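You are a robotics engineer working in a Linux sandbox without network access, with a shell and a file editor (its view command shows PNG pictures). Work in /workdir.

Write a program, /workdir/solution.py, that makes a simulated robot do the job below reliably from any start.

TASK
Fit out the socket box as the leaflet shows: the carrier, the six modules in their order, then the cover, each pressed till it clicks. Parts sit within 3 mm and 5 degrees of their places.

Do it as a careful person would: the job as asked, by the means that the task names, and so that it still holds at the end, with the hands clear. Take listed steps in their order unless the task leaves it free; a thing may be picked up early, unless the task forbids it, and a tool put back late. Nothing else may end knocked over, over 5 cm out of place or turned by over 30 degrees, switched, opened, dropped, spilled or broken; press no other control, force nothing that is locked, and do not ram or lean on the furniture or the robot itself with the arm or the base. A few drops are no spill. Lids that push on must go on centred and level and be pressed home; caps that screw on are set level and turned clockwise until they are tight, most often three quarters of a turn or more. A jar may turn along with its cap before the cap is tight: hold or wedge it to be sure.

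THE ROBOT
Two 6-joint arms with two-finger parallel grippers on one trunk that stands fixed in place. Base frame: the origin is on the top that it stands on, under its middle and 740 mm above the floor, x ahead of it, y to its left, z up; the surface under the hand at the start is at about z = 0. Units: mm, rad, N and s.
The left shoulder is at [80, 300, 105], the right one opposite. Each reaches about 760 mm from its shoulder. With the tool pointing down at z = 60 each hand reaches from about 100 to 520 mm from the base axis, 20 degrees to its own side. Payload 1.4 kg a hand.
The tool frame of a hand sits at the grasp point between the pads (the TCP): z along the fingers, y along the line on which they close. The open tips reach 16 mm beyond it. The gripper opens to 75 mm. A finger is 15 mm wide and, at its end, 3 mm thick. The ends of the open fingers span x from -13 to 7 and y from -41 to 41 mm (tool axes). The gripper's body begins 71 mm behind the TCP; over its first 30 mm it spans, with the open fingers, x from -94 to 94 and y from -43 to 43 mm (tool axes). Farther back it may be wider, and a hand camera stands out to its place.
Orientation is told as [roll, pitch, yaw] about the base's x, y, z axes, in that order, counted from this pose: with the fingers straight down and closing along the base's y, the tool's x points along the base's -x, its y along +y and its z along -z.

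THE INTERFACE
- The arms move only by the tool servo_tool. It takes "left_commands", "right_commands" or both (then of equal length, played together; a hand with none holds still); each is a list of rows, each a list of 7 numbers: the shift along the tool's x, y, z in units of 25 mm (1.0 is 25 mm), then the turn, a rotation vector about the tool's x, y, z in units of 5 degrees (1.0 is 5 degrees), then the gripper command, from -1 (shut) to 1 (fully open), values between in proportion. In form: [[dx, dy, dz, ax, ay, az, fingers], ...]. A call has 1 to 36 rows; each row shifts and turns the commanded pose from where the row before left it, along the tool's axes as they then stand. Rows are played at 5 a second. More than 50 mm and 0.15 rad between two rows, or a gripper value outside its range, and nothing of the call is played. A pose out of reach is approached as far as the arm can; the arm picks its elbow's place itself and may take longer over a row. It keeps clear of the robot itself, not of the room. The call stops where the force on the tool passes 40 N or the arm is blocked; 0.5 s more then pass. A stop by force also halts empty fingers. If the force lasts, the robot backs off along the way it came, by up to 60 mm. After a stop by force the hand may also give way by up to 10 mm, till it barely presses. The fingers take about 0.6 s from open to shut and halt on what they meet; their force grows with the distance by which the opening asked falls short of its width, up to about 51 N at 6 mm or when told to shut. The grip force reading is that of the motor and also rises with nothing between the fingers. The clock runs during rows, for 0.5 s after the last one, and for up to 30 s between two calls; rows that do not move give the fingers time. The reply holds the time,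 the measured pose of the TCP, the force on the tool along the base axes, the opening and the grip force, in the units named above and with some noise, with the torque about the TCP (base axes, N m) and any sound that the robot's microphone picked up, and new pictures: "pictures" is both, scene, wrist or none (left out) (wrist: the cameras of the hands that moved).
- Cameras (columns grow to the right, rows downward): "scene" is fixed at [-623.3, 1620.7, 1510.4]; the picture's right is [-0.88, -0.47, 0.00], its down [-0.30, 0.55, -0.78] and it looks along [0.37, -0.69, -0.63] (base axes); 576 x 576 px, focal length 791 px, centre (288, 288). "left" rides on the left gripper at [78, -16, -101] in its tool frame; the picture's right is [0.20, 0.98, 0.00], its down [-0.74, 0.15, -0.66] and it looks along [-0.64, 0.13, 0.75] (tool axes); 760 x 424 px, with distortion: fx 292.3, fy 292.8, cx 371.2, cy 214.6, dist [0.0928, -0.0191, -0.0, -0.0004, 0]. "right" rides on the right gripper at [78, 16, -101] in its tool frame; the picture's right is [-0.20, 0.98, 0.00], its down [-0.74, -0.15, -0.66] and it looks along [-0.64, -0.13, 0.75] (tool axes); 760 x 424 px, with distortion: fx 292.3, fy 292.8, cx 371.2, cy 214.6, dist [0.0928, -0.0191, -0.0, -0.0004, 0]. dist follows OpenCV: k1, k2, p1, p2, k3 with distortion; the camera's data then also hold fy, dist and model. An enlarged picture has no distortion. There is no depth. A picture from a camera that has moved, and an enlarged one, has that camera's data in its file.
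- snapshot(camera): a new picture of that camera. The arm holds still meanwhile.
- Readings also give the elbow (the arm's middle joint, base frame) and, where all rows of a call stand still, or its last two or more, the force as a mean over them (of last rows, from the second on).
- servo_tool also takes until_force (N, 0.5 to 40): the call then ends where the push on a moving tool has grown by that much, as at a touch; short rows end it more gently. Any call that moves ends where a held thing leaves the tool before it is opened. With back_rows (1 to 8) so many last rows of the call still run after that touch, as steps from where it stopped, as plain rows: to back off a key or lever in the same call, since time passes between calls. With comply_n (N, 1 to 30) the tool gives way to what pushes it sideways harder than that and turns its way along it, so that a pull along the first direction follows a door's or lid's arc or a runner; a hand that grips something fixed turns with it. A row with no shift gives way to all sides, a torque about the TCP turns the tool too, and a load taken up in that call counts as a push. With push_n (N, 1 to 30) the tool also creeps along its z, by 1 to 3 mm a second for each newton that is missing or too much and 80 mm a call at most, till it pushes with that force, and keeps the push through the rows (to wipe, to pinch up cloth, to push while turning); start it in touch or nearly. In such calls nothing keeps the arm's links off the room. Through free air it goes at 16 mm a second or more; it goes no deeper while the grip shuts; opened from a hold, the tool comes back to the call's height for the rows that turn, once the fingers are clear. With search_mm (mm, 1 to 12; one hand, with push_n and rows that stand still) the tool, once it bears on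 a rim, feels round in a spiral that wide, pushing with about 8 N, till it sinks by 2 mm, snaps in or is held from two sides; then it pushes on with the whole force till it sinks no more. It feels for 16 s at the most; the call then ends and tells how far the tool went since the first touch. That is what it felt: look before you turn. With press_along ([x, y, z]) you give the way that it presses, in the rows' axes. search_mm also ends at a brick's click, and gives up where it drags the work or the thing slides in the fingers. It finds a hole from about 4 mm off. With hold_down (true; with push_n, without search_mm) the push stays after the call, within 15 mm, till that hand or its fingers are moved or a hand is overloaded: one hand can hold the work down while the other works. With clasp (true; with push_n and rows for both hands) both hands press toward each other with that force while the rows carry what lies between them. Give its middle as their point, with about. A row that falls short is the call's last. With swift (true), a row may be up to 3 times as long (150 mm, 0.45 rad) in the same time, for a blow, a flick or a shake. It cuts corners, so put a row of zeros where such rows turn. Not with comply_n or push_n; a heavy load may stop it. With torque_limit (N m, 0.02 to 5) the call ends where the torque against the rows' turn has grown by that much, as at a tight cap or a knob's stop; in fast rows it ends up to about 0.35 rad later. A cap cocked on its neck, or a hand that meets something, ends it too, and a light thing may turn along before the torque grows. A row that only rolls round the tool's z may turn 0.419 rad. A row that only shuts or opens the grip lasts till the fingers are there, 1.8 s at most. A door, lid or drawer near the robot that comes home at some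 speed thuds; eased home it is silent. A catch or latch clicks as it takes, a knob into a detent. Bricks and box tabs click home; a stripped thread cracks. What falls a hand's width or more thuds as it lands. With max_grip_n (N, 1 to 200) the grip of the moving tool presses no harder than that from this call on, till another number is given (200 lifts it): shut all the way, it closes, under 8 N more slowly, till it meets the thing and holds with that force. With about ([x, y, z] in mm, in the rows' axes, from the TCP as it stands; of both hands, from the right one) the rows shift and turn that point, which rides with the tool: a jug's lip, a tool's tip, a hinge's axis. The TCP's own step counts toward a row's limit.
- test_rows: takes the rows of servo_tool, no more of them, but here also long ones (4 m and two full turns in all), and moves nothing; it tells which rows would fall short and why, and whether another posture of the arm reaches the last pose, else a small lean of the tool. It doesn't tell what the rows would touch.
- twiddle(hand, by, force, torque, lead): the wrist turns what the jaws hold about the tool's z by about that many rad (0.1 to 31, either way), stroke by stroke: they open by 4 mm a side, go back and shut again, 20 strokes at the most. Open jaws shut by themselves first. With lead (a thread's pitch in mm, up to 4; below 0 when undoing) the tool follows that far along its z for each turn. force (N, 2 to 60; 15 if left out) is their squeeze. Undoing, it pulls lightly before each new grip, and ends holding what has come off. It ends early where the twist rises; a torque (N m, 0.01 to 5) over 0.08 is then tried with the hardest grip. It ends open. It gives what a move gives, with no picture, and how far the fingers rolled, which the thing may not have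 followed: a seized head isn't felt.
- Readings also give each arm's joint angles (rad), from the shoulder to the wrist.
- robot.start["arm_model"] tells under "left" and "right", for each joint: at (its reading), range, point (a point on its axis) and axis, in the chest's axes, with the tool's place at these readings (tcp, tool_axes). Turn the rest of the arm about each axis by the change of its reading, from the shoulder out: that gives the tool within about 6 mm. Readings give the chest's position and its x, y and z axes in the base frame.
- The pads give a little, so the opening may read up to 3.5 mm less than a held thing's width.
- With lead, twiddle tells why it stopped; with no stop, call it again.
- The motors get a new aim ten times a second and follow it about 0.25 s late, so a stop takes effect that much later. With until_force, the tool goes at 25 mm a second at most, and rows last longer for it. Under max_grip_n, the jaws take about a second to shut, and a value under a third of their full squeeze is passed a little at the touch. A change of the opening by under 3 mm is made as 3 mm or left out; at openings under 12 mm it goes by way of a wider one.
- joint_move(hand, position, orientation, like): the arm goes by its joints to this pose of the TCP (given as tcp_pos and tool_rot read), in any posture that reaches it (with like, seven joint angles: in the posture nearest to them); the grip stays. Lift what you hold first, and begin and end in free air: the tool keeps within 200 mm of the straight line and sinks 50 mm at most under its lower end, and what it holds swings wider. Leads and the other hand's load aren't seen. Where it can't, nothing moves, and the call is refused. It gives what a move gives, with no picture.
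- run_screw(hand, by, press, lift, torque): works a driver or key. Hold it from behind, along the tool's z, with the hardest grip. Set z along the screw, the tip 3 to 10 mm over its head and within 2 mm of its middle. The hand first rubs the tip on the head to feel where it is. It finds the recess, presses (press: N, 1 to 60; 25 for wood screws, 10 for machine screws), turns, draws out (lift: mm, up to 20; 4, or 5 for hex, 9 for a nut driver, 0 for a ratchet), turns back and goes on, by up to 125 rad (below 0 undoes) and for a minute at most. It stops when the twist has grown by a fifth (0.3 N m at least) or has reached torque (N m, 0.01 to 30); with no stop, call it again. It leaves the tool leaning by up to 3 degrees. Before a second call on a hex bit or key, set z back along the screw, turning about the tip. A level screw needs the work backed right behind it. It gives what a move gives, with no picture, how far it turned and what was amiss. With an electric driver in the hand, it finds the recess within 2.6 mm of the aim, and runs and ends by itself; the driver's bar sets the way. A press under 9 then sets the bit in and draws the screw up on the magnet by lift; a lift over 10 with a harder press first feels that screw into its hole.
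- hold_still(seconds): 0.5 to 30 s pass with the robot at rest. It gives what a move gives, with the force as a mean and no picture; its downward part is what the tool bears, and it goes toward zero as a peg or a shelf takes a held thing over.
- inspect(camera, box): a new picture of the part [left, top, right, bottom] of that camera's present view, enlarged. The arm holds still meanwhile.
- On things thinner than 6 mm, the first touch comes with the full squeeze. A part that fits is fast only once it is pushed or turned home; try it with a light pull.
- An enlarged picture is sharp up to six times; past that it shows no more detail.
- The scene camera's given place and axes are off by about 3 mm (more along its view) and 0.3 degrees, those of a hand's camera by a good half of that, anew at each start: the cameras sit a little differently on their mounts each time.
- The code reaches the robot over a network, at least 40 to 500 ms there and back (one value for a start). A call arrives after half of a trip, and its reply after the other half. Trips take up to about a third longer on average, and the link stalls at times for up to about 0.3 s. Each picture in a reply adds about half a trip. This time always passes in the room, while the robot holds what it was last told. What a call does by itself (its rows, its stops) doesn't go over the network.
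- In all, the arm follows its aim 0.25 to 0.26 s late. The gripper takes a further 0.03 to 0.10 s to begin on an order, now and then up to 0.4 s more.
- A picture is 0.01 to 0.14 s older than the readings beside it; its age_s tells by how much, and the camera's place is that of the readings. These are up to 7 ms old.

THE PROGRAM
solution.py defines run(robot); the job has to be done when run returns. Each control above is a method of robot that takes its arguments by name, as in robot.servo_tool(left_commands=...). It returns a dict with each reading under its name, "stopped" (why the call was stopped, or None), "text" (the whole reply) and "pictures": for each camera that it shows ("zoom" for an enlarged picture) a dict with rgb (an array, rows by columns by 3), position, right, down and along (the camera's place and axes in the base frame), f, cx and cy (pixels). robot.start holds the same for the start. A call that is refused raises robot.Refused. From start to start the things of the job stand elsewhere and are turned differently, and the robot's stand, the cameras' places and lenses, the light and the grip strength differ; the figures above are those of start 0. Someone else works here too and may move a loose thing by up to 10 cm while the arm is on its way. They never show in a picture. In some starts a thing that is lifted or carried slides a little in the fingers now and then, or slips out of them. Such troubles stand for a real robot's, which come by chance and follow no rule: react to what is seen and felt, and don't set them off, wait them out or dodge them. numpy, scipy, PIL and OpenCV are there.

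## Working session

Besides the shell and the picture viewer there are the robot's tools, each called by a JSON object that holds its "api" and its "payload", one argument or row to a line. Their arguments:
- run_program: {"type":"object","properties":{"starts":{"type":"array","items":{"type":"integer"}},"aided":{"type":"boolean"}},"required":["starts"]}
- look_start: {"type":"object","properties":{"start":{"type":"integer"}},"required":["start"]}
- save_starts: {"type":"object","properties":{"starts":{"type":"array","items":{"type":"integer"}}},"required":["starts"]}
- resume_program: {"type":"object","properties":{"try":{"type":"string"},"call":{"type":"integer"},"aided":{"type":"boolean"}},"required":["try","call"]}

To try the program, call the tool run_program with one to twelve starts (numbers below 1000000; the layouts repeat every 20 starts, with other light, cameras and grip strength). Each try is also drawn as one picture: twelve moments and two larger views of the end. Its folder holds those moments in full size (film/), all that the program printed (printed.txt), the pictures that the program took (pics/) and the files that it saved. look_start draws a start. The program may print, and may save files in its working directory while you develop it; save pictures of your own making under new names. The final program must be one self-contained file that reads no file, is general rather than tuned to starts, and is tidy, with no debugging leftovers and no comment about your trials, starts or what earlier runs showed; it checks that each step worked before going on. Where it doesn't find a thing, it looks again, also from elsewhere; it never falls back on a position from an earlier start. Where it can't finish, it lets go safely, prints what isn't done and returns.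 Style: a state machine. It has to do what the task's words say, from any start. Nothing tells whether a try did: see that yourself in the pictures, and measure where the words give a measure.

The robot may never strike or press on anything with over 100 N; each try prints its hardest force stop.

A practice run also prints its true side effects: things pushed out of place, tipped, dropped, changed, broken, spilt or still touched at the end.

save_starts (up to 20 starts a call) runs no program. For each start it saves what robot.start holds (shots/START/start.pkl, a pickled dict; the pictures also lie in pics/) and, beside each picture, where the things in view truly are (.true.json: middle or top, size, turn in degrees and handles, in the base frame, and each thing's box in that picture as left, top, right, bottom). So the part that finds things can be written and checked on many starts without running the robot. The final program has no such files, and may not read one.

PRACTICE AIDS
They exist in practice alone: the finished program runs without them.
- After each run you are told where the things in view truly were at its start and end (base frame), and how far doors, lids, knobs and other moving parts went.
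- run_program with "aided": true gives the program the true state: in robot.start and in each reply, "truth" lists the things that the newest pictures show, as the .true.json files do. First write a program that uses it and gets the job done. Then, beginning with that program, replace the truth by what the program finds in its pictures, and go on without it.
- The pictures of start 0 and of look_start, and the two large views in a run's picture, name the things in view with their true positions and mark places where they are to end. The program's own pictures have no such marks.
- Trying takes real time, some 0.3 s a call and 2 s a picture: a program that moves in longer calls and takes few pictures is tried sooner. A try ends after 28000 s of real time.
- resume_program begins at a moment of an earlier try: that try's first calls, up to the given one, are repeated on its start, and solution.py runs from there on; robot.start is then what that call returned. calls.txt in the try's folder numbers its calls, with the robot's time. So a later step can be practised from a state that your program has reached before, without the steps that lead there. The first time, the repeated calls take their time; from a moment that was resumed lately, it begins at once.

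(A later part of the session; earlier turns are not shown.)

```bash
cd /workdir && cat src/p8*.py src/p9*.py
```

```text
# ---------------------------------------------------------------- the job

class Job:
    """The state machine. Each state does one step, checks it and returns the next state."""

    def __init__(self, robot):
        self.robot, self.rng = robot, np.random.default_rng(0)
        self.arms = [Arm(robot, 'left'), Arm(robot, 'right')]
        self.room = Room(self.arms)
        self.arm = self.part = self.plan = self.choice = self.place = None
        self.surveyed, self.taps, self.along = False, 0, 2

    # ------------------------------------------------------------ getting about

    def travel(self, arm, goal):
        """Takes the arm to these joint angles by a clear way, with the other arm out of the way."""
        self.park(self.arms[arm is self.arms[0]])
        self.move(arm, goal)

    def move(self, arm, goal):
        if arm.slack(goal) < -0.01:
            raise Interrupted('a pose is out of reach')
        if not arm.in_step:
            arm.get_in_step()
        corners = arm.route(arm.q, goal, self.room.obstacles(arm, floor=85 if self.room.box_lost else 45), max(arm.width, arm.opening), arm.load, self.rng)
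        if corners is None:
            raise Interrupted('no clear way')
        arm.go(corners)

    def park(self, arm):
        if np.abs(arm.parked - arm.q).max() > 0.15:
            self.move(arm, arm.parked)
            arm.in_step = False

    def sweep(self, arm):
        """Pictures of all that lies within the arm's reach."""
        views = []
        if arm.held is None:
            arm.set_fingers(0)
        for reach, height, lean, headings in ((190, 200, 14, (-55, -15, 25, 60)), (290, 215, 22, (50, 17, -17, -50))):
            for heading in headings:
                self.travel(arm, arm.outlook(heading * DEG, reach, height, lean * DEG))
                views.append(self.without_load(arm.look()))
        return views

    @staticmethod
    def without_load(view):
        arm = view.arm
        if arm.held:
            view.block(arm.held.shape.hulls(arm.tool @ inverse(arm.grasp)), 1.5)
        return view

    def viewpoints(self, arm, shape, placed, count, nearest, farthest):
        """Joint angles from which the camera sees much of a shape, as unlike each other as may be."""
        rng, n, middle = self.rng, 3000, carry(placed, shape.centre)
        rotations = (turns(0, rng.uniform(-0.6, 0.6, n)) @ turns(1, rng.uniform(-0.6, 0.6, n))
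                     @ turns(2, rng.uniform(-np.pi, np.pi, n)) @ DOWN)
        rays = unit(arm.lens.rays(np.c_[rng.uniform(200, 560, n), rng.uniform(70, 170, n)])) @ arm.mount[:3, :3].T
        offsets = rays * rng.uniform(nearest, farthest, (n, 1)) + arm.mount[:3, 3]
        joints = arm.joints_for(pose(rotations, middle - (rotations @ offsets[..., None])[..., 0]))
        joints, chosen = joints[arm.slack(joints) > 0.12], []
        if len(joints):
            cameras = arm.tool_at(joints) @ arm.mount
            sights = cameras[:, :3, 3] - middle
            shown = arm.lens.shows(arm.lens.project(carry(inverse(cameras) @ placed, shape.points[::8]))).mean(1)
            merit = shown - length(sights) / 900 + np.minimum(unit(sights)[:, 2], 0.8)
            merit[arm.clearance(joints, self.room.obstacles(arm, floor=60, planning=True), FULL_OPEN) < 25] = -9
            traits = joints if count > 3 else 2 * unit(sights)
            for _ in range(count):
                novelty = np.min([length(traits - traits[k]) for k in chosen], axis=0) if chosen else 0
                best = np.argmax(merit + 0.35 * np.minimum(novelty, 1.2))
                if merit[best] > -9:
                    chosen.append(best)
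                    merit[best] = -9
        return sorted(joints[chosen], key=lambda q: q[5])

    # ------------------------------------------------------------ looking

    def scene_view(self, middle, half):
        wide = View.of(self.robot.start['pictures']['scene'])
        box = frame_round(wide.pixels(middle + CORNERS * half), wide.size)
        return View.of(self.robot.inspect(camera='scene', box=box)['pictures']['zoom'])

    def locate_box(self, views):
        """Finds the box anywhere in the views."""
        shape, best = self.room.assembly(), None
        for view in best_views(views, shape, shift(270, 50), 9):
            best = best_of([best, find_box(view, shape)])
            if best.edges > 0.6 and best.seen > 0.6:
                break
        if best is None or best.edges < 0.45:
            raise Interrupted('the box is not in sight')
        self.room.box = right_way_round(views, shape, flat_pose(*best.pose[:2, 3], 0, yaw_of(best.pose)))

    def calibrate(self, views):
        """Calibrates the arms on the box, from the views given and from more that are taken for it."""
        room, shape = self.room, self.room.box_shape
        calibration = Calibration(self.arms, room.box)

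        def sight(view):
            known = sum(sighting[0] is view.arm for sighting in calibration.sightings) > 1
            room.update_views([view])
            fit = seek_near(view, shape, room.box, 25 if known else 70, (3 if known else 7) * DEG, (30, 30, 15, 0.06, 0.06, 0.1))
            good = fit.edges > 0.6 and fit.seen > 0.4
            self.note('sight', good, fit)
            if good:
                calibration.add(fit)
                calibration.solve()
                room.box = calibration.box
            return good

        for arm in self.arms:
            for view in best_views([view for view in views if view.arm is arm], shape, room.box, 4):
                sight(view)
        for arm in self.arms:
            failures = 0
            for goal in self.viewpoints(arm, shape, room.box, 8, 200, 420):
                self.travel(arm, goal)
                failures += not sight(arm.look_at(carry(room.box, shape.corners)))
                if failures > 2:
                    raise Interrupted('the box is not where it was')
        room.update_views(views)
        room.box_height = room.box[2, 3]

    def study(self, part, guess):
        """Looks closely at a place from two sides; notes the part's pose if it lies there."""
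        shape, views = part.shape, []
        middle = carry(guess, shape.centre)
        for arm in sorted(self.arms, key=lambda arm: length(arm.base - middle)):
            for goal in [] if views or arm.held else self.viewpoints(arm, shape, guess, 2, 190, 400):
                self.travel(arm, goal)
                views.append(arm.look_at(middle + (carry(guess, shape.corners) - middle) * (1.2 if part.frame else 1.7)))
        merit, placed = recognise(views, part, guess) if views else (0, None)
        self.note('study', part, merit, placed, views, guess)
        if merit > 0.42:
            part.pose = placed
        return merit > 0.42

    def note(self, *what):
        pass

    def find_parts(self, views):
        """Finds each loose part that is no longer where it was seen, on the table or else on the box."""
        room = self.room
        for part in room.loose:
            fits = [track(view, part.shape, part.pose, 8, 0, (3, 3, 2, 0.02, 0.02, 0.05))
                    for view in best_views(views, part.shape, part.pose, 3)]
            if max((fit.score for fit in fits), default=0) < 0.45 and not self.study(part, part.pose):
                part.pose = None
        unblocked = [view.blocked for view in views]
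        for on_box in (False, True):
            for view, blocked in zip(views, unblocked):
                view.blocked = blocked.copy()
                view.block([hull for part in room.loose for hull in part.shape.hulls(part.pose)], 1)
            room.block_fixed(views, not on_box)
            missing = [part for part in room.parts if part.pose is None and not part.fitted]
            for part in sorted(missing, key=lambda part: (not part.frame, part.paint in ('white', 'dark'), part.paint == 'dark')):
                taken = [other.middle for other in room.loose if not other.frame]
                height = RIM + part.entry / 2 + 8 * part.frame * (part.paint == 'white') if on_box else 23
                if any(self.study(part, guess) for guess in islice(candidates(views, part, height, taken), 3 if on_box else 5)):
                    for view in views:
                        view.block(part.shape.hulls(part.pose), 1)

    def watch(self, arm, part, rises=(0,)):
        """Fits a loose part anew from where the hand is; it may lie higher than thought by one of the rises."""
        view = arm.look_at(part.middle + (carry(part.pose, part.shape.corners) - part.middle) * (1.1 if part.frame else 1.5))
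        self.room.block_nearer(view, part)
        view.screens = [(self.room.assembly(), self.room.box)]
        fit = max((track(view, part.shape, shift(z=rise) @ part.pose, 12, (3 if part.frame else 10) * DEG, (8, 8, 3, 0.05, 0.05, 0.15))
                   for rise in rises), key=lambda fit: fit.merit)
        merit, placed = fit.merit, fit.pose
        if merit < 0.5 and not part.frame:
            merit, placed = max((merit, placed), recognise([view], part, part.pose), key=lambda entry: entry[0])
        self.note('watch', part, merit, placed, [view], part.pose)
        if merit < 0.42 or fit.seen < 0.15:
            part.pose = None
            raise Interrupted(f'the {part.name} is not where it was')
        part.pose = part.twin_near(placed, part.pose)

    def check_hold(self, arm, doubt=0.0):
        """Checks that the part is still in the fingers, and sees how it sits there.

        Against a cluttered ground, a new fit has to beat the old one by the doubt.
        """
        part = arm.held
        if arm.width < arm.held_width - 6:
            raise Interrupted(f'the {part.name} is not in the fingers')
        view = arm.look_at(carry(arm.tool @ inverse(arm.grasp), part.shape.corners + CORNERS * 8))
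        view.blocked, view.screens = view.behind_fingers, [(self.room.assembly(), self.room.box)]
        steady, fit = in_fingers(view, part, arm.tool, arm.grasp)
        self.note('hold', part, fit.merit, fit.pose, [view], steady.pose, steady.merit)
        if fit.edges > 0.4 and fit.merit > steady.merit * (1 + doubt) - 0.02:
            arm.grasp = inverse(fit.pose) @ arm.tool

    def watch_box(self, arm, along=2.0, covered=None):
        """Fits the box anew from where the hand is; its place along its length is known to within that much."""
        room, shape = self.room, self.room.assembly()
        view = self.without_load(arm.look_at(carry(room.box, shape.corners)))
        if covered:
            view.block(covered.shape.hulls(covered.pose), 2)
        level = flat_pose(*room.box[:2, 3], room.box_height, yaw_of(room.box))
        fit = track(view, shape, level, 8 if along > 1 else 0, 1.5 * DEG, (along, 2, 1, 0.002, 0.002, 0.01), level)
        self.note('box', self.part or room.parts[0], fit.edges, fit.pose, [view], room.box)
        if fit.edges < 0.4 or fit.seen < 0.08:
            room.box_lost = True
            raise Interrupted('the box is not where it was')
        room.box = fit.pose

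    # ------------------------------------------------------------ states

    def survey(self):
        """Looks over the table, finds the box, calibrates the arms on it and finds the rest."""
        room, views = self.room, []
        for arm in self.arms:
            arm.calibration = np.zeros(len(ARM_SPREADS))
            self.park(arm)
        scene = [self.scene_view((270, 50, 30), (140, 210, 0)), self.scene_view((540, 80, 130), (60, 350, 130))]
        table = np.array(list(product(range(120, 400, 10), range(-450, 450, 10), [0.0])))
        for arm in self.arms:
            own = self.sweep(arm)
            arm.tint = np.median(np.vstack([sample(view.image, view.pixels(table))[
                view.shows(view.pixels(table)) & (length(table - view.camera[:3, 3]) < 450)] for view in own]), axis=0)
            for view in own:
                view.balance(arm.tint)
            views += own
        self.locate_box(views + scene[:1])
        self.calibrate(views)
        room.leaflet = find_leaflet(views + scene[1:], room.leaflet_shape)
        if room.leaflet is None:
            raise Interrupted('the leaflet is not in sight')
        self.find_parts(views)
        room.find_boards(views)
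        self.note('survey', views)
        self.surveyed = True
        return self.choose

    def search(self):
        """Looks for the box and the parts again."""
        room = self.room
        views = [view for arm in self.arms for view in self.sweep(arm)]
        shape = room.assembly()
        fits = [track(view, shape, room.box, 8, 0, (3, 3, 2, 0.003, 0.003, 0.01)) for view in best_views(views, shape, room.box, 3)]
        if room.box_lost or max((fit.edges for fit in fits), default=0) < 0.5:
            self.locate_box(views)
            room.box_lost = False
            for arm in self.arms:
                for goal in self.viewpoints(arm, shape, room.box, 1, 200, 420):
                    self.travel(arm, goal)
                    self.watch_box(arm)
        if not any(arm.held for arm in self.arms):
            self.find_parts(views)
            if room.next_part.pose is None:
                raise Interrupted(f'the {room.next_part.name} is not in sight')
        return self.choose

    def choose(self):
        """Picks the next part, or one that is in its way, and the arm and grasp to take it with."""
        room, part = self.room, self.room.next_part
        if part is None:
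            return None
        if room.box_lost or part.pose is None:
            return self.search
        for arm in self.arms:
            if arm.held:
                self.arm, self.part, self.plan = arm, arm.held, Plan(room, arm.held)
                return self.carry
        plan = Plan(room, part)
        cost = plan.choices().min()
        for other in sorted(room.loose, key=lambda other: length(other.middle - part.middle))[1:4]:
            if cost > 15 + plan.choices((other,)).min() + Plan.SETTING_DOWN:
                clearing = Plan(room, other)
                if clearing.choices().min() < min(cost, 60):
                    plan = clearing
                    break
        costs = plan.choices()
        if costs.min() == np.inf:
            raise Interrupted(f'the {part.name} is out of reach')
        side, self.choice = np.unravel_index(costs.argmin(), costs.shape)
        self.arm, self.part, self.plan = self.arms[side], plan.part, plan
        self.note('choice', costs.min())
        return self.pick

    def pick(self):
        """Comes over the part, looks, goes down, grips and lifts."""
        arm, part, grasps = self.arm, self.part, self.plan.grasps
        width = grasps.widths[self.choice]
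        self.travel(arm, arm.joints_for(hover_over(part.pose @ grasps.poses[self.choice])))
        arm.set_fingers(min(width + FINGER_ROOM, FULL_OPEN))
        self.watch(arm, part)
        goal, costs = part.pose @ grasps.poses[self.choice], self.plan.choices()
        if not self.close_by(arm, hover_over(goal), 20) or not costs[self.arms.index(arm), self.choice] < costs.min() + 8:
            return self.choose
        arm.line(hover_over(goal, 30))
        arm.line(hover_over(goal, 18))
        self.watch(arm, part)
        goal = part.pose @ grasps.poses[self.choice]
        if not self.close_by(arm, hover_over(goal, 18), 8):
            arm.line(hover_over(arm.tool, 27))
            return self.choose
        arm.line(hover_over(goal, 13))
        arm.settle(hover_over(goal, 13), PAD, 25, 1.2)
        arm.line(goal, 6)
        arm.settle(goal, PAD, 25, 1.2)
        miss = carry(goal, PAD) - carry(arm.tool, PAD)
        self.note('down', miss)
        if length(miss) > 4:
            raise Interrupted(f'the fingers did not get round the {part.name}')
        arm.set_fingers(0)
        self.note('grip', arm.width, width)
        if not width - 5 < arm.width < width + 2.5:
            raise Interrupted(f'the fingers did not close on the {part.name}')
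        arm.held, arm.held_width, arm.grasp = part, arm.width, inverse(part.pose) @ arm.tool
        arm.line(hover_over(arm.tool))
        self.check_hold(arm)
        return self.carry

    @staticmethod
    def close_by(arm, goal, reach):
        way = step_between(arm.tool, goal)
        return length(way[:3]) < reach and length(way[3:]) < reach * DEG

    def carry(self):
        """Decides between taking the part to its seat and setting it down for a better grasp."""
        arm, part = self.arm, self.part
        twins = np.array([arm.grasp, HALF_TURN @ arm.grasp])
        costs = self.plan.seat_costs(arm, twins, np.full(2, arm.width))
        upright = arm.grasp[2, 2] < -np.cos(38 * DEG) and abs(arm.grasp[1, 1]) > 0.9
        seating = costs.min() if upright and part is self.room.next_part else np.inf
        if seating > Plan.SETTING_DOWN:
            cost, self.place = self.plan.best_place(arm)
            self.note('carry', seating, cost)
            if cost < seating:
                return self.set_down
        if seating == np.inf:
            raise Interrupted(f'there is no place for the {part.name}')
        arm.grasp = twins[costs.argmin()]
        return self.approach

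    def set_down(self):
        """Sets the part down, lets go and sees how it stands."""
        arm, part = self.arm, self.part
        self.travel(arm, arm.joints_for(hover_over(self.place @ arm.grasp)))
        self.check_hold(arm)
        goal = self.place @ arm.grasp
        arm.line(hover_over(goal, 8))
        arm.line(hover_over(goal, -1), 4)
        arm.relax()
        part.pose = arm.tool @ inverse(arm.grasp)
        self.let_go(arm, HOVER)
        self.watch(arm, part)
        return self.choose

    def let_go(self, arm, rise):
        arm.held = None
        arm.set_fingers(min(arm.held_width + FINGER_ROOM + 2, FULL_OPEN))
        arm.line(hover_over(arm.tool, rise))

    def over_seat(self, height):
        return self.room.box @ shift(z=height) @ self.part.seat @ self.arm.grasp

    def side_stops(self):
        """Joint angles on either side of the box from which the part shows against the plainest ground, the better first."""
        arm, part, room, stops = self.arm, self.part, self.room, []
        obstacles, clutter = room.obstacles(arm, planning=True), Obstacles(room.standing_blocks(), -1000)
        corners = carry(inverse(arm.grasp), part.shape.corners)
        behind = np.linspace(corners, 2 * corners - arm.mount[:3, 3], 6).reshape(-1, 3)
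        for side in (1, -1):
            offsets = np.array(list(product((0, -50, 50), side * np.array([70, 90, 115]), (15, 45))))
            tools = pose(position=offsets @ room.box[:3, :3].T) @ self.over_seat(part.entry)
            joints = arm.joints_for(tools)
            fine = np.nonzero(arm.slack(joints) > 0.03)[0]
            fine = fine[arm.clearance(joints[fine], obstacles, arm.width, arm.load) > 15]
            if len(fine):
                plain = np.minimum(clutter.gaps(carry(tools[fine], behind)), 10).mean(1)
                merits = 20 * plain * (not part.frame) - length(offsets[fine])
                stops.append((merits.max(), joints[fine[merits.argmax()]]))
        return [joints for _, joints in sorted(stops, key=lambda stop: -stop[0])]

    def approach(self):
        """From beside the box, sees where its ends are and how the part sits in the fingers."""
        arm, part = self.arm, self.part
        stops = self.side_stops()[:2 if part.frame else 1]
        for k, goal in enumerate(stops):
            self.travel(arm, goal)
            self.watch_box(arm, 0.4 if k else 2)
        self.check_hold(arm)
        self.along = 0.2 if part.frame and stops else 2
        return self.steer

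    def steer(self):
        """Brings the part just over its place, till a look shows it lined up."""
        arm, part = self.arm, self.part
        self.travel(arm, arm.joints_for(self.over_seat(part.entry)))
        for k, height in enumerate([part.entry - 3] + [part.mouth + 2.5] * 7):
            self.watch_box(arm, self.along)
            if k < 3:
                self.check_hold(arm, 0.1 if part.frame else 0.35)
            foot = part.shape.corners[::2]
            miss = carry(inverse(self.over_seat(height) @ inverse(arm.grasp)) @ arm.tool @ inverse(arm.grasp), foot) - foot
            self.note('over', np.abs(miss).max(0))
            if k > 1 and np.abs(miss[:, :2]).max() < 0.6 + 0.05 * k and abs(miss[:, 2].mean()) < 2.5:
                break
            goal = self.over_seat(height)
            if length(step_between(arm.tool, goal)[:3]) > 2.5:
                arm.line(goal, 6)
            arm.settle(goal, carry(inverse(arm.grasp), np.zeros(3)), part.shape.half[0], 0.7 if k else 1.5)
        return self.lower

    def lower(self):
        """Lowers the part into its place; where it stays too high, it is lifted for another try."""
        arm, part = self.arm, self.part
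        arm.clicked, self.taps = False, 0
        arm.line(self.over_seat(0), 4)
        self.note('lowered', arm.clicked)
        if not arm.clicked and self.height_over_seat() > part.snug + min(part.jams, 4):
            self.withdraw()
        return self.press

    def withdraw(self):
        self.part.jams += 1
        self.arm.line(hover_over(self.arm.tool, self.part.entry - self.height_over_seat()), 6)
        raise Interrupted(f'the {self.part.name} did not go in')

    def height_over_seat(self):
        return step_between(self.room.box @ self.part.seat, self.arm.tool @ inverse(self.arm.grasp))[2]

    def bear_down(self, tool):
        """Presses ever harder from that pose of the tool, till the part clicks."""
        arm = self.arm
        try:
            for force in (8, 14, 20, 26, 32):
                if not arm.clicked:
                    arm.push(force, PAD, arm.joints_for(tool))
                    self.note('pushed', force, arm.clicked)
            arm.relax()
        except Interrupted as reason:
            print('The press ended early:', reason)

    def press(self):
        """Presses the part home through the grip, and lets go."""
        self.bear_down(self.over_seat(0))
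        self.note('lowered', self.arm.clicked)
        if not self.arm.clicked and self.height_over_seat() > 5:
            self.withdraw()
        self.part.pose = self.room.box @ self.part.seat
        self.let_go(self.arm, 35)
        return self.verify

    def verify(self):
        """A part that has clicked is fitted. Any other is looked at, and pressed again or taken up anew."""
        arm, part = self.arm, self.part
        part.fitted = arm.clicked
        if not part.fitted:
            self.watch_box(arm, covered=part)
            self.watch(arm, part, range(0, int(part.mouth), 4))
            miss = step_between(self.room.box @ part.seat, part.pose)
            self.note('verify', miss)
            if length(miss[:2]) < 3.5 and miss[2] < 10 and length(miss[3:]) < 5 * DEG and self.taps < 2:
                return self.tap
        arm.line(hover_over(arm.tool, 20))
        return self.choose

    def tap(self):
        """Presses on the part with the fingertips: in a socket's bowl, on the carrier's middle rib, else on the rims."""
        arm, part = self.arm, self.part
        self.taps += 1
        top, opening = ((BOWL_FLOOR, 0) if part.socket else (CAP_TOP, 34) if not part.frame else
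                        (CARRIER_TOP, 20) if part.paint == 'dark' else (COVER_TOP, 50))
        rotation = self.over_seat(0)[:3, :3]
        goal = pose(rotation, carry(self.room.box @ part.seat, top * EZ) - rotation @ (1, 0, TIP))
        above = 16 if part.socket else 7
        arm.line(hover_over(goal, above + 8))
        arm.set_fingers(opening)
        arm.line(hover_over(goal, above), 6)
        arm.settle(hover_over(goal, above), PAD, 25, 1.0)
        arm.line(goal, 4)
        self.bear_down(goal)
        part.pose = self.room.box @ part.seat
        arm.line(hover_over(goal, above + 15))
        arm.set_fingers(min(arm.held_width + FINGER_ROOM, FULL_OPEN))
        return self.verify

    def recover(self):
        """Frees the hands after a setback."""
        for arm in self.arms:
            if arm.held and arm.width < arm.held_width - 6:
                arm.held.pose, arm.held = None, None
            if arm.held is None and arm.opening == 0 and arm.width > 5:
                arm.set_fingers(min(arm.width + FINGER_ROOM, FULL_OPEN))
            if arm.tool[2, 3] < 115:
                arm.line(hover_over(arm.tool, min(45, 125 - arm.tool[2, 3])))
        return self.choose if self.surveyed else self.survey

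    def finish(self):
        """Sets down what is still held, takes the hands away and tells what is left to do."""
        for arm in self.arms:
            for step in (self.put_away, self.park):
                try:
                    step(arm)
                except Interrupted as reason:
                    print(f'The {arm.side} arm could not clear away: {reason}.')
        left = [part.name for part in self.room.parts if not part.fitted]
        print('Not fitted: ' + ', '.join(left) + '.' if left else 'All parts are fitted.')

    def put_away(self, arm):
        if arm.held:
            self.arm, self.part = arm, arm.held
            self.place = Plan(self.room, arm.held).best_place(arm)[1]
            if self.place is None:
                raise Interrupted(f'there is no place for the {arm.held.name}')
            self.set_down()


MOST_STEPS, MOST_SETBACKS = 300, 25


def run(robot):
    job, setbacks = Job(robot), 0
    state = job.survey
    for _ in range(MOST_STEPS):
        try:
            state = state()
        except Interrupted as reason:
            print(f'Setback in {state.__name__}: {reason}.')
            setbacks += 1
            state = job.recover
        if state is None or setbacks > MOST_SETBACKS:
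            break
    job.finish()
```

```bash
cd /workdir && cat src/p0*.py src/p1*.py
```

```text
"""Fits out the socket box: the carrier, the six modules in the leaflet's order, the cover.

Things are found by fitting edge models to the pictures. The box serves as the target on
which both arms are calibrated. A planner picks grasps, and where needed stands a part up
or passes it to the other arm by way of the table. Each part is steered over its place by
the hand camera and pressed till it clicks. Units are mm and rad; poses are 4 x 4 matrices.
"""
from itertools import islice, product

import cv2
import numpy as np
from scipy.spatial import ConvexHull
from scipy.spatial.transform import Rotation

# ---------------------------------------------------------------- geometry

EX, EY, EZ = np.eye(3)
DEG = np.pi / 180
DOWN = np.diag([-1.0, 1.0, -1.0])
CORNERS = np.array(list(product((-1.0, 1.0), repeat=3)))
HALF_TURN = np.diag([-1.0, -1.0, 1.0, 1.0])


def turn(vector):
    return cv2.Rodrigues(np.asarray(vector, float))[0]


def turn_of(matrix):
    return Rotation.from_matrix(matrix[..., :3, :3]).as_rotvec()


def turns(axis, angles):
    """A stack of rotation matrices about the axis with that index."""
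    i, j = (axis + 1) % 3, (axis + 2) % 3
    out = np.zeros(np.shape(angles) + (3, 3))
    out[..., axis, axis] = 1
    out[..., i, i] = out[..., j, j] = np.cos(angles)
    out[..., j, i] = np.sin(angles)
    out[..., i, j] = -out[..., j, i]
    return out


def pose(rotation=np.eye(3), position=(0, 0, 0)):
    lead = np.broadcast_shapes(np.shape(rotation)[:-2], np.shape(position)[:-1])
    out = np.zeros(lead + (4, 4))
    out[..., :3, :3], out[..., :3, 3], out[..., 3, 3] = rotation, position, 1
    return out


def shift(x=0.0, y=0.0, z=0.0):
    return pose(position=(x, y, z))


def flat_pose(x, y, z, yaw):
    return pose(turns(2, yaw), (x, y, z))


def inverse(T):
    back = np.swapaxes(T[..., :3, :3], -1, -2)
    return pose(back, -(back @ T[..., :3, 3:])[..., 0])


def carry(T, points):
    """The points moved by a pose, or by each of a stack of poses."""
    offset = T[..., :3, 3] if np.ndim(points) == 1 else T[..., None, :3, 3]
    return points @ np.swapaxes(T[..., :3, :3], -1, -2) + offset


def nudged(T, step, centre=np.zeros(3)):
    """T shifted and turned by a step in its own axes, about a point of its own."""
    rotation = turn(step[3:])
    return T @ pose(rotation, step[:3] + centre - rotation @ centre)


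def step_between(A, B, centre=np.zeros(3)):
    """The step that nudges A to B."""
    D = inverse(A) @ B
    return np.concatenate([carry(D, centre) - centre, turn_of(D)], -1)


def length(vectors):
    return np.linalg.norm(vectors, axis=-1)


def unit(vectors):
    return vectors / np.maximum(length(vectors), 1e-9)[..., None]


def yaw_of(T):
    return np.arctan2(T[1, 0], T[0, 0])


def tilt_of(T):
    return np.arccos(np.clip(T[2, 2], -1, 1))


# ---------------------------------------------------------------- shapes of the things

class Shape:
    """Edges to fit, blocks that hide them or can be hit, and spots of a known paint."""

    def __init__(self):
        self.lines, self.blocks, self.spots = [], [], []

    def line(self, a, b):
        self.lines.append((np.array(a, float), np.array(b, float)))

    def loop(self, points):
        for a, b in zip(points, np.roll(points, 1, axis=0)):
            self.line(a, b)

    def rect(self, a, b, z, x=0.0, y=0.0):
        self.loop([(x + i * a, y + j * b, z) for i, j in ((1, 1), (-1, 1), (-1, -1), (1, -1))])

    def circle(self, radius, z, x=0.0, y=0.0, sides=24):
        angles = np.arange(sides) * 2 * np.pi / sides
        radius /= np.cos(np.pi / sides)
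        self.loop([(x + radius * np.cos(t), y + radius * np.sin(t), z) for t in angles])

    def posts(self, a, b, low, high, inset=0.0):
        for i, j in product((1, -1), repeat=2):
            self.line((i * (a - inset), j * (b - inset), low), (i * a, j * b, high))

    def block(self, a, b, low, high, x=0.0, y=0.0):
        self.blocks.append((x, y, (low + high) / 2, a, b, (high - low) / 2))

    def ring(self, a, b, inner_a, inner_b, low, high):
        for side in (1, -1):
            self.block(a, (b - inner_b) / 2, low, high, y=side * (b + inner_b) / 2)
            self.block((a - inner_a) / 2, b, low, high, x=side * (a + inner_a) / 2)

    def paint(self, colour, xs, ys, zs):
        self.spots += [(colour, point) for point in product(xs, ys, zs)]

    def add(self, other, offset):
        self.lines += [(a + offset, b + offset) for a, b in other.lines]
        self.blocks += [(*(block[:3] + offset), *block[3:]) for block in other.solid]

    def finish(self, spacing):
        counts = [max(1, int(length(b - a) / spacing)) for a, b in self.lines]
        self.points = np.array([a + (b - a) * (k + 0.5) / n
                                for (a, b), n in zip(self.lines, counts) for k in range(n)])
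        self.tangents = np.repeat([unit(b - a) for a, b in self.lines], counts, axis=0)
        self.solid = np.array(self.blocks)
        low = (self.solid[:, :3] - self.solid[:, 3:]).min(0)
        high = (self.solid[:, :3] + self.solid[:, 3:]).max(0)
        self.centre, self.half = (low + high) / 2, (high - low) / 2
        self.radius = length(self.half)
        self.corners = self.centre + CORNERS * self.half
        self.spot_paints = np.array([PAINTS.index(c) for c, _ in self.spots], int)
        self.spot_points = np.array([p for _, p in self.spots], float).reshape(-1, 3)
        return self

    def hulls(self, placed):
        return [carry(placed, block[:3] + CORNERS * block[3:]) for block in self.solid]

    def hides(self, points, eye):
        """Which of the points lie behind a block, seen from the eye."""
        rays = unit(eye - points)
        rays = np.where(np.abs(rays) < 1e-9, 1e-9, rays)[:, None]
        middle = (self.solid[:, :3] - points[:, None]) / rays
        reach = (self.solid[:, 3:] - 0.02) / np.abs(rays)
        enter, leave = (middle - reach).max(2), (middle + reach).min(2)
        return (leave > np.maximum(enter, 0) + 0.25).any(1)


PAINTS = ['dark', 'white', 'red', 'yellow', 'green', 'blue', 'orange']
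RIM, PLATE_TOP, CARRIER_TOP, COVER_TOP, BOARD_TOP = 58.0, 21.5, 14.0, 19.0, 9.0
CAP_FOOT, CAP_TOP, CAP_HALF, BOWL_FLOOR = 24.7, 38.0, 22.5, 26.0
SHEET = pose(turns(0, 60 * DEG), (0, -96, 2))


def box_shape():
    s = Shape()
    s.block(139.4, 59.4, 3, PLATE_TOP)
    s.rect(139.4, 59.4, PLATE_TOP)
    s.rect(139.4, 59.4, 3)
    s.posts(139.4, 59.4, 3, PLATE_TOP)
    s.ring(105, 30, 95.5, 25, PLATE_TOP, RIM)
    s.rect(105, 30, RIM)
    s.rect(95.5, 25, RIM)
    s.rect(105, 30, PLATE_TOP)
    s.posts(105, 30, PLATE_TOP, RIM)
    for y in (2.4, 4.7, -2.4, -4.7):
        s.line((-95.5, y, RIM - 15.75), (95.5, y, RIM - 15.75))
    s.rect(35.4, 8.15, PLATE_TOP, y=-44.75)
    s.paint('orange', (-110, -116, -122), (-3, 3), (44,))
    return s.finish(4)


def carrier_shape():
    s, flange = Shape(), 5.7
    s.ring(98.5, 25.9, 92.1, 21.5, flange, CARRIER_TOP)
    s.ring(94, 23, 92.1, 21.5, 0, flange)
    for rect in ((98.5, 25.9, CARRIER_TOP), (98.5, 25.9, flange), (92.1, 21.5, CARRIER_TOP), (92.1, 21.5, 0), (94, 23, 0)):
        s.rect(*rect)
    s.posts(98.5, 25.9, flange, CARRIER_TOP)
    for x in np.arange(-2, 3) * 23.5:
        s.block(1.05, 21.5, flange, CARRIER_TOP, x=x)
        for side, z in product((1.05, -1.05), (flange, CARRIER_TOP)):
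            s.line((x + side, -21.5, z), (x + side, 21.5, z))
        s.paint('dark', (x,), (-12, 0, 12), (CARRIER_TOP,))
    s.paint('dark', np.linspace(-90, 90, 10), (-23.7, 23.7), (CARRIER_TOP,))
    s.paint('dark', (-95, 95), (-12, 0, 12), (CARRIER_TOP,))
    return s.finish(3)


def cover_shape():
    s = Shape()
    s.ring(105, 30, 93.6, 23.4, 11, COVER_TOP)
    s.ring(105, 30, 100, 27, 0, 11)
    for rect in ((105, 30, COVER_TOP), (105, 30, 0), (93.6, 23.4, COVER_TOP), (93.6, 23.4, 11), (100, 27, 0)):
        s.rect(*rect)
    s.posts(105, 30, 0, COVER_TOP)
    s.paint('white', np.linspace(-95, 95, 10), (-26.5, 26.5), (COVER_TOP,))
    s.paint('white', (-99, 99), (-14, 0, 14), (COVER_TOP,))
    return s.finish(3)


def module_shape(colour, half):
    """A coloured cap on a dark body with a bevelled foot, and what its kind has on top."""
    s, bevel, inset, brim = Shape(), 2.25, 1.5, 37.75
    a, b, body_a, body_b = half - 0.27, CAP_HALF - 0.25, half - 1.8, 20.5
    s.block(a, b, CAP_FOOT, brim)
    s.rect(a, b, CAP_FOOT)
    s.rect(a, b, brim)
    s.posts(a, b, CAP_FOOT, brim)
    s.block(body_a, body_b, bevel, CAP_FOOT)
    s.rect(body_a, body_b, bevel)
    s.posts(body_a, body_b, bevel, CAP_FOOT)
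    s.block(body_a - inset, body_b - inset, 0, bevel)
    s.rect(body_a - inset, body_b - inset, 0)
    s.posts(body_a, body_b, 0, bevel, inset)
    if half == CAP_HALF:
        s.circle(18.75, CAP_TOP)
    elif colour == 'dark':
        s.block(8.8, 18.95, brim, 39.9)
        s.rect(8.8, 18.95, 39.9)
        s.rect(4.1, 1.6, 40.4)
    elif colour == 'yellow':
        for y in (9, -9):
            s.rect(6.6, 2.8, 38.15, y=y)
    elif colour == 'green':
        s.block(7.7, 13.05, brim, 39.3)
        s.rect(7.7, 13.05, 39.3)
    else:
        s.block(5.5, 5.5, brim, 44)
        s.circle(8, 42.7, sides=12)
        s.circle(6.5, 44.2, sides=12)
    across, along = np.array([-0.5, 0.5]) * a, (-14, 0, 14)
    s.paint(colour, (-a, a), along, (30, 34))
    s.paint(colour, across, (-b, b), (32,))
    s.paint(colour, (-0.8 * a, 0.8 * a), (-18, 18), (40 if colour == 'dark' else CAP_TOP,))
    s.paint('dark', (-body_a, body_a), along, (7, 15))
    s.paint('dark', across, (-body_b, body_b), (11,))
    s.paint('dark', across, (-10, 10), (0,))
    return s.finish(2.5)


def board_shape(a, b):
    s = Shape()
    s.block(a, b, 0, BOARD_TOP)
    s.rect(a, b, BOARD_TOP)
    s.rect(a, b, 0)
    return s.finish(6)


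def leaflet_shape():
    """The sheet's outline, its panels and the drawing from above, on the leaning stand."""
    s = Shape()
    s.block(210, 96, -2, -1)
    sheet = Shape()
    sheet.rect(210, 152.5, 0, y=152.5)
    sheet.rect(45.5, 19.7, 0, 151.5, 63)
    for u in (-100.3, 0, 100.3):
        sheet.line((u, 7, 0), (u, 272, 0))
    for t in (140, 272):
        sheet.line((-200, t, 0), (200, t, 0))
    s.lines = [(carry(SHEET, a), carry(SHEET, b)) for a, b in sheet.lines]
    return s.finish(6)


class Part:
    """A part to fit: its shape, its seat in the box, and where it was last seen."""

    def __init__(self, name, shape, paint, seat, mouth, entry):
        """The part enters its place at the mouth's height over the seat, and clears all at the entry's."""
        self.name, self.shape, self.paint = name, shape, paint
        self.seat, self.mouth, self.entry = seat, mouth, entry
        self.frame = shape.half[0] > 50
        self.socket = not self.frame and shape.half[0] > 20
        self.snug = 4.0 if self.frame else 6.0 if self.socket else 10.5
        self.pose, self.fitted, self.jams = None, False, 0

    @property
    def middle(self):
        return carry(self.pose, self.shape.centre)

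    def twin_near(self, placed, other):
        """Of the poses in which the part's outline is the same, the one nearest to the other."""
        twins = placed @ pose(turns(2, np.arange(0, 360, 90 if self.socket else 180) * DEG))
        return twins[length(turn_of(inverse(other) @ twins)).argmin()]

    def attitudes(self, leaning):
        """The ways a module can lie on a flat top, or also lean on something, in every direction."""
        rests = [(np.eye(3), np.pi / 2 if self.socket else np.pi), (turns(0, np.pi), np.pi)]
        for axis in (1,) if self.socket else (1, 0):
            tilts = (85,) if not leaning else (20, 45, 65, 85, 105) if axis else (20, 85)
            rests += [(turns(axis, tilt * DEG), 2 * np.pi) for tilt in tilts]
        return [turns(2, yaw) @ rest for rest, span in rests for yaw in np.arange(0, span - 0.01, 11.25 * DEG)]

    def block(self, placed):
        """The block that the part takes up at a pose."""
        return placed @ shift(*self.shape.centre), self.shape.half

    def balls(self):
        """Balls (x, y, z, radius) that roughly fill the part."""
        centre, half = self.shape.centre, self.shape.half
        radius = min(half.min(), 13)
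        steps = [np.linspace(radius - h, h - radius, int(np.ceil(h / radius - 0.2))) for h in half]
        return np.array([(*(centre + offset), radius + 1) for offset in product(*steps)])


def parts_in_order():
    """The parts as the leaflet orders them; the box's x runs from the gland to the far end."""
    modules = [('white socket', 'white', -70), ('black rocker', 'dark', -35.25), ('yellow charger', 'yellow', -11.75),
               ('green pilot light', 'green', 11.75), ('blue dimmer', 'blue', 35.25), ('red socket', 'red', 70)]
    return [Part('carrier', carrier_shape(), 'dark', shift(z=RIM - 6), 6, 30),
            *(Part(name, module_shape(paint, 22.5 if 'socket' in name else 11.25), paint, shift(x, 0, 41.5), 24.5, 46)
              for name, paint, x in modules),
            Part('cover', cover_shape(), 'white', shift(z=RIM), 9, 36)]
```

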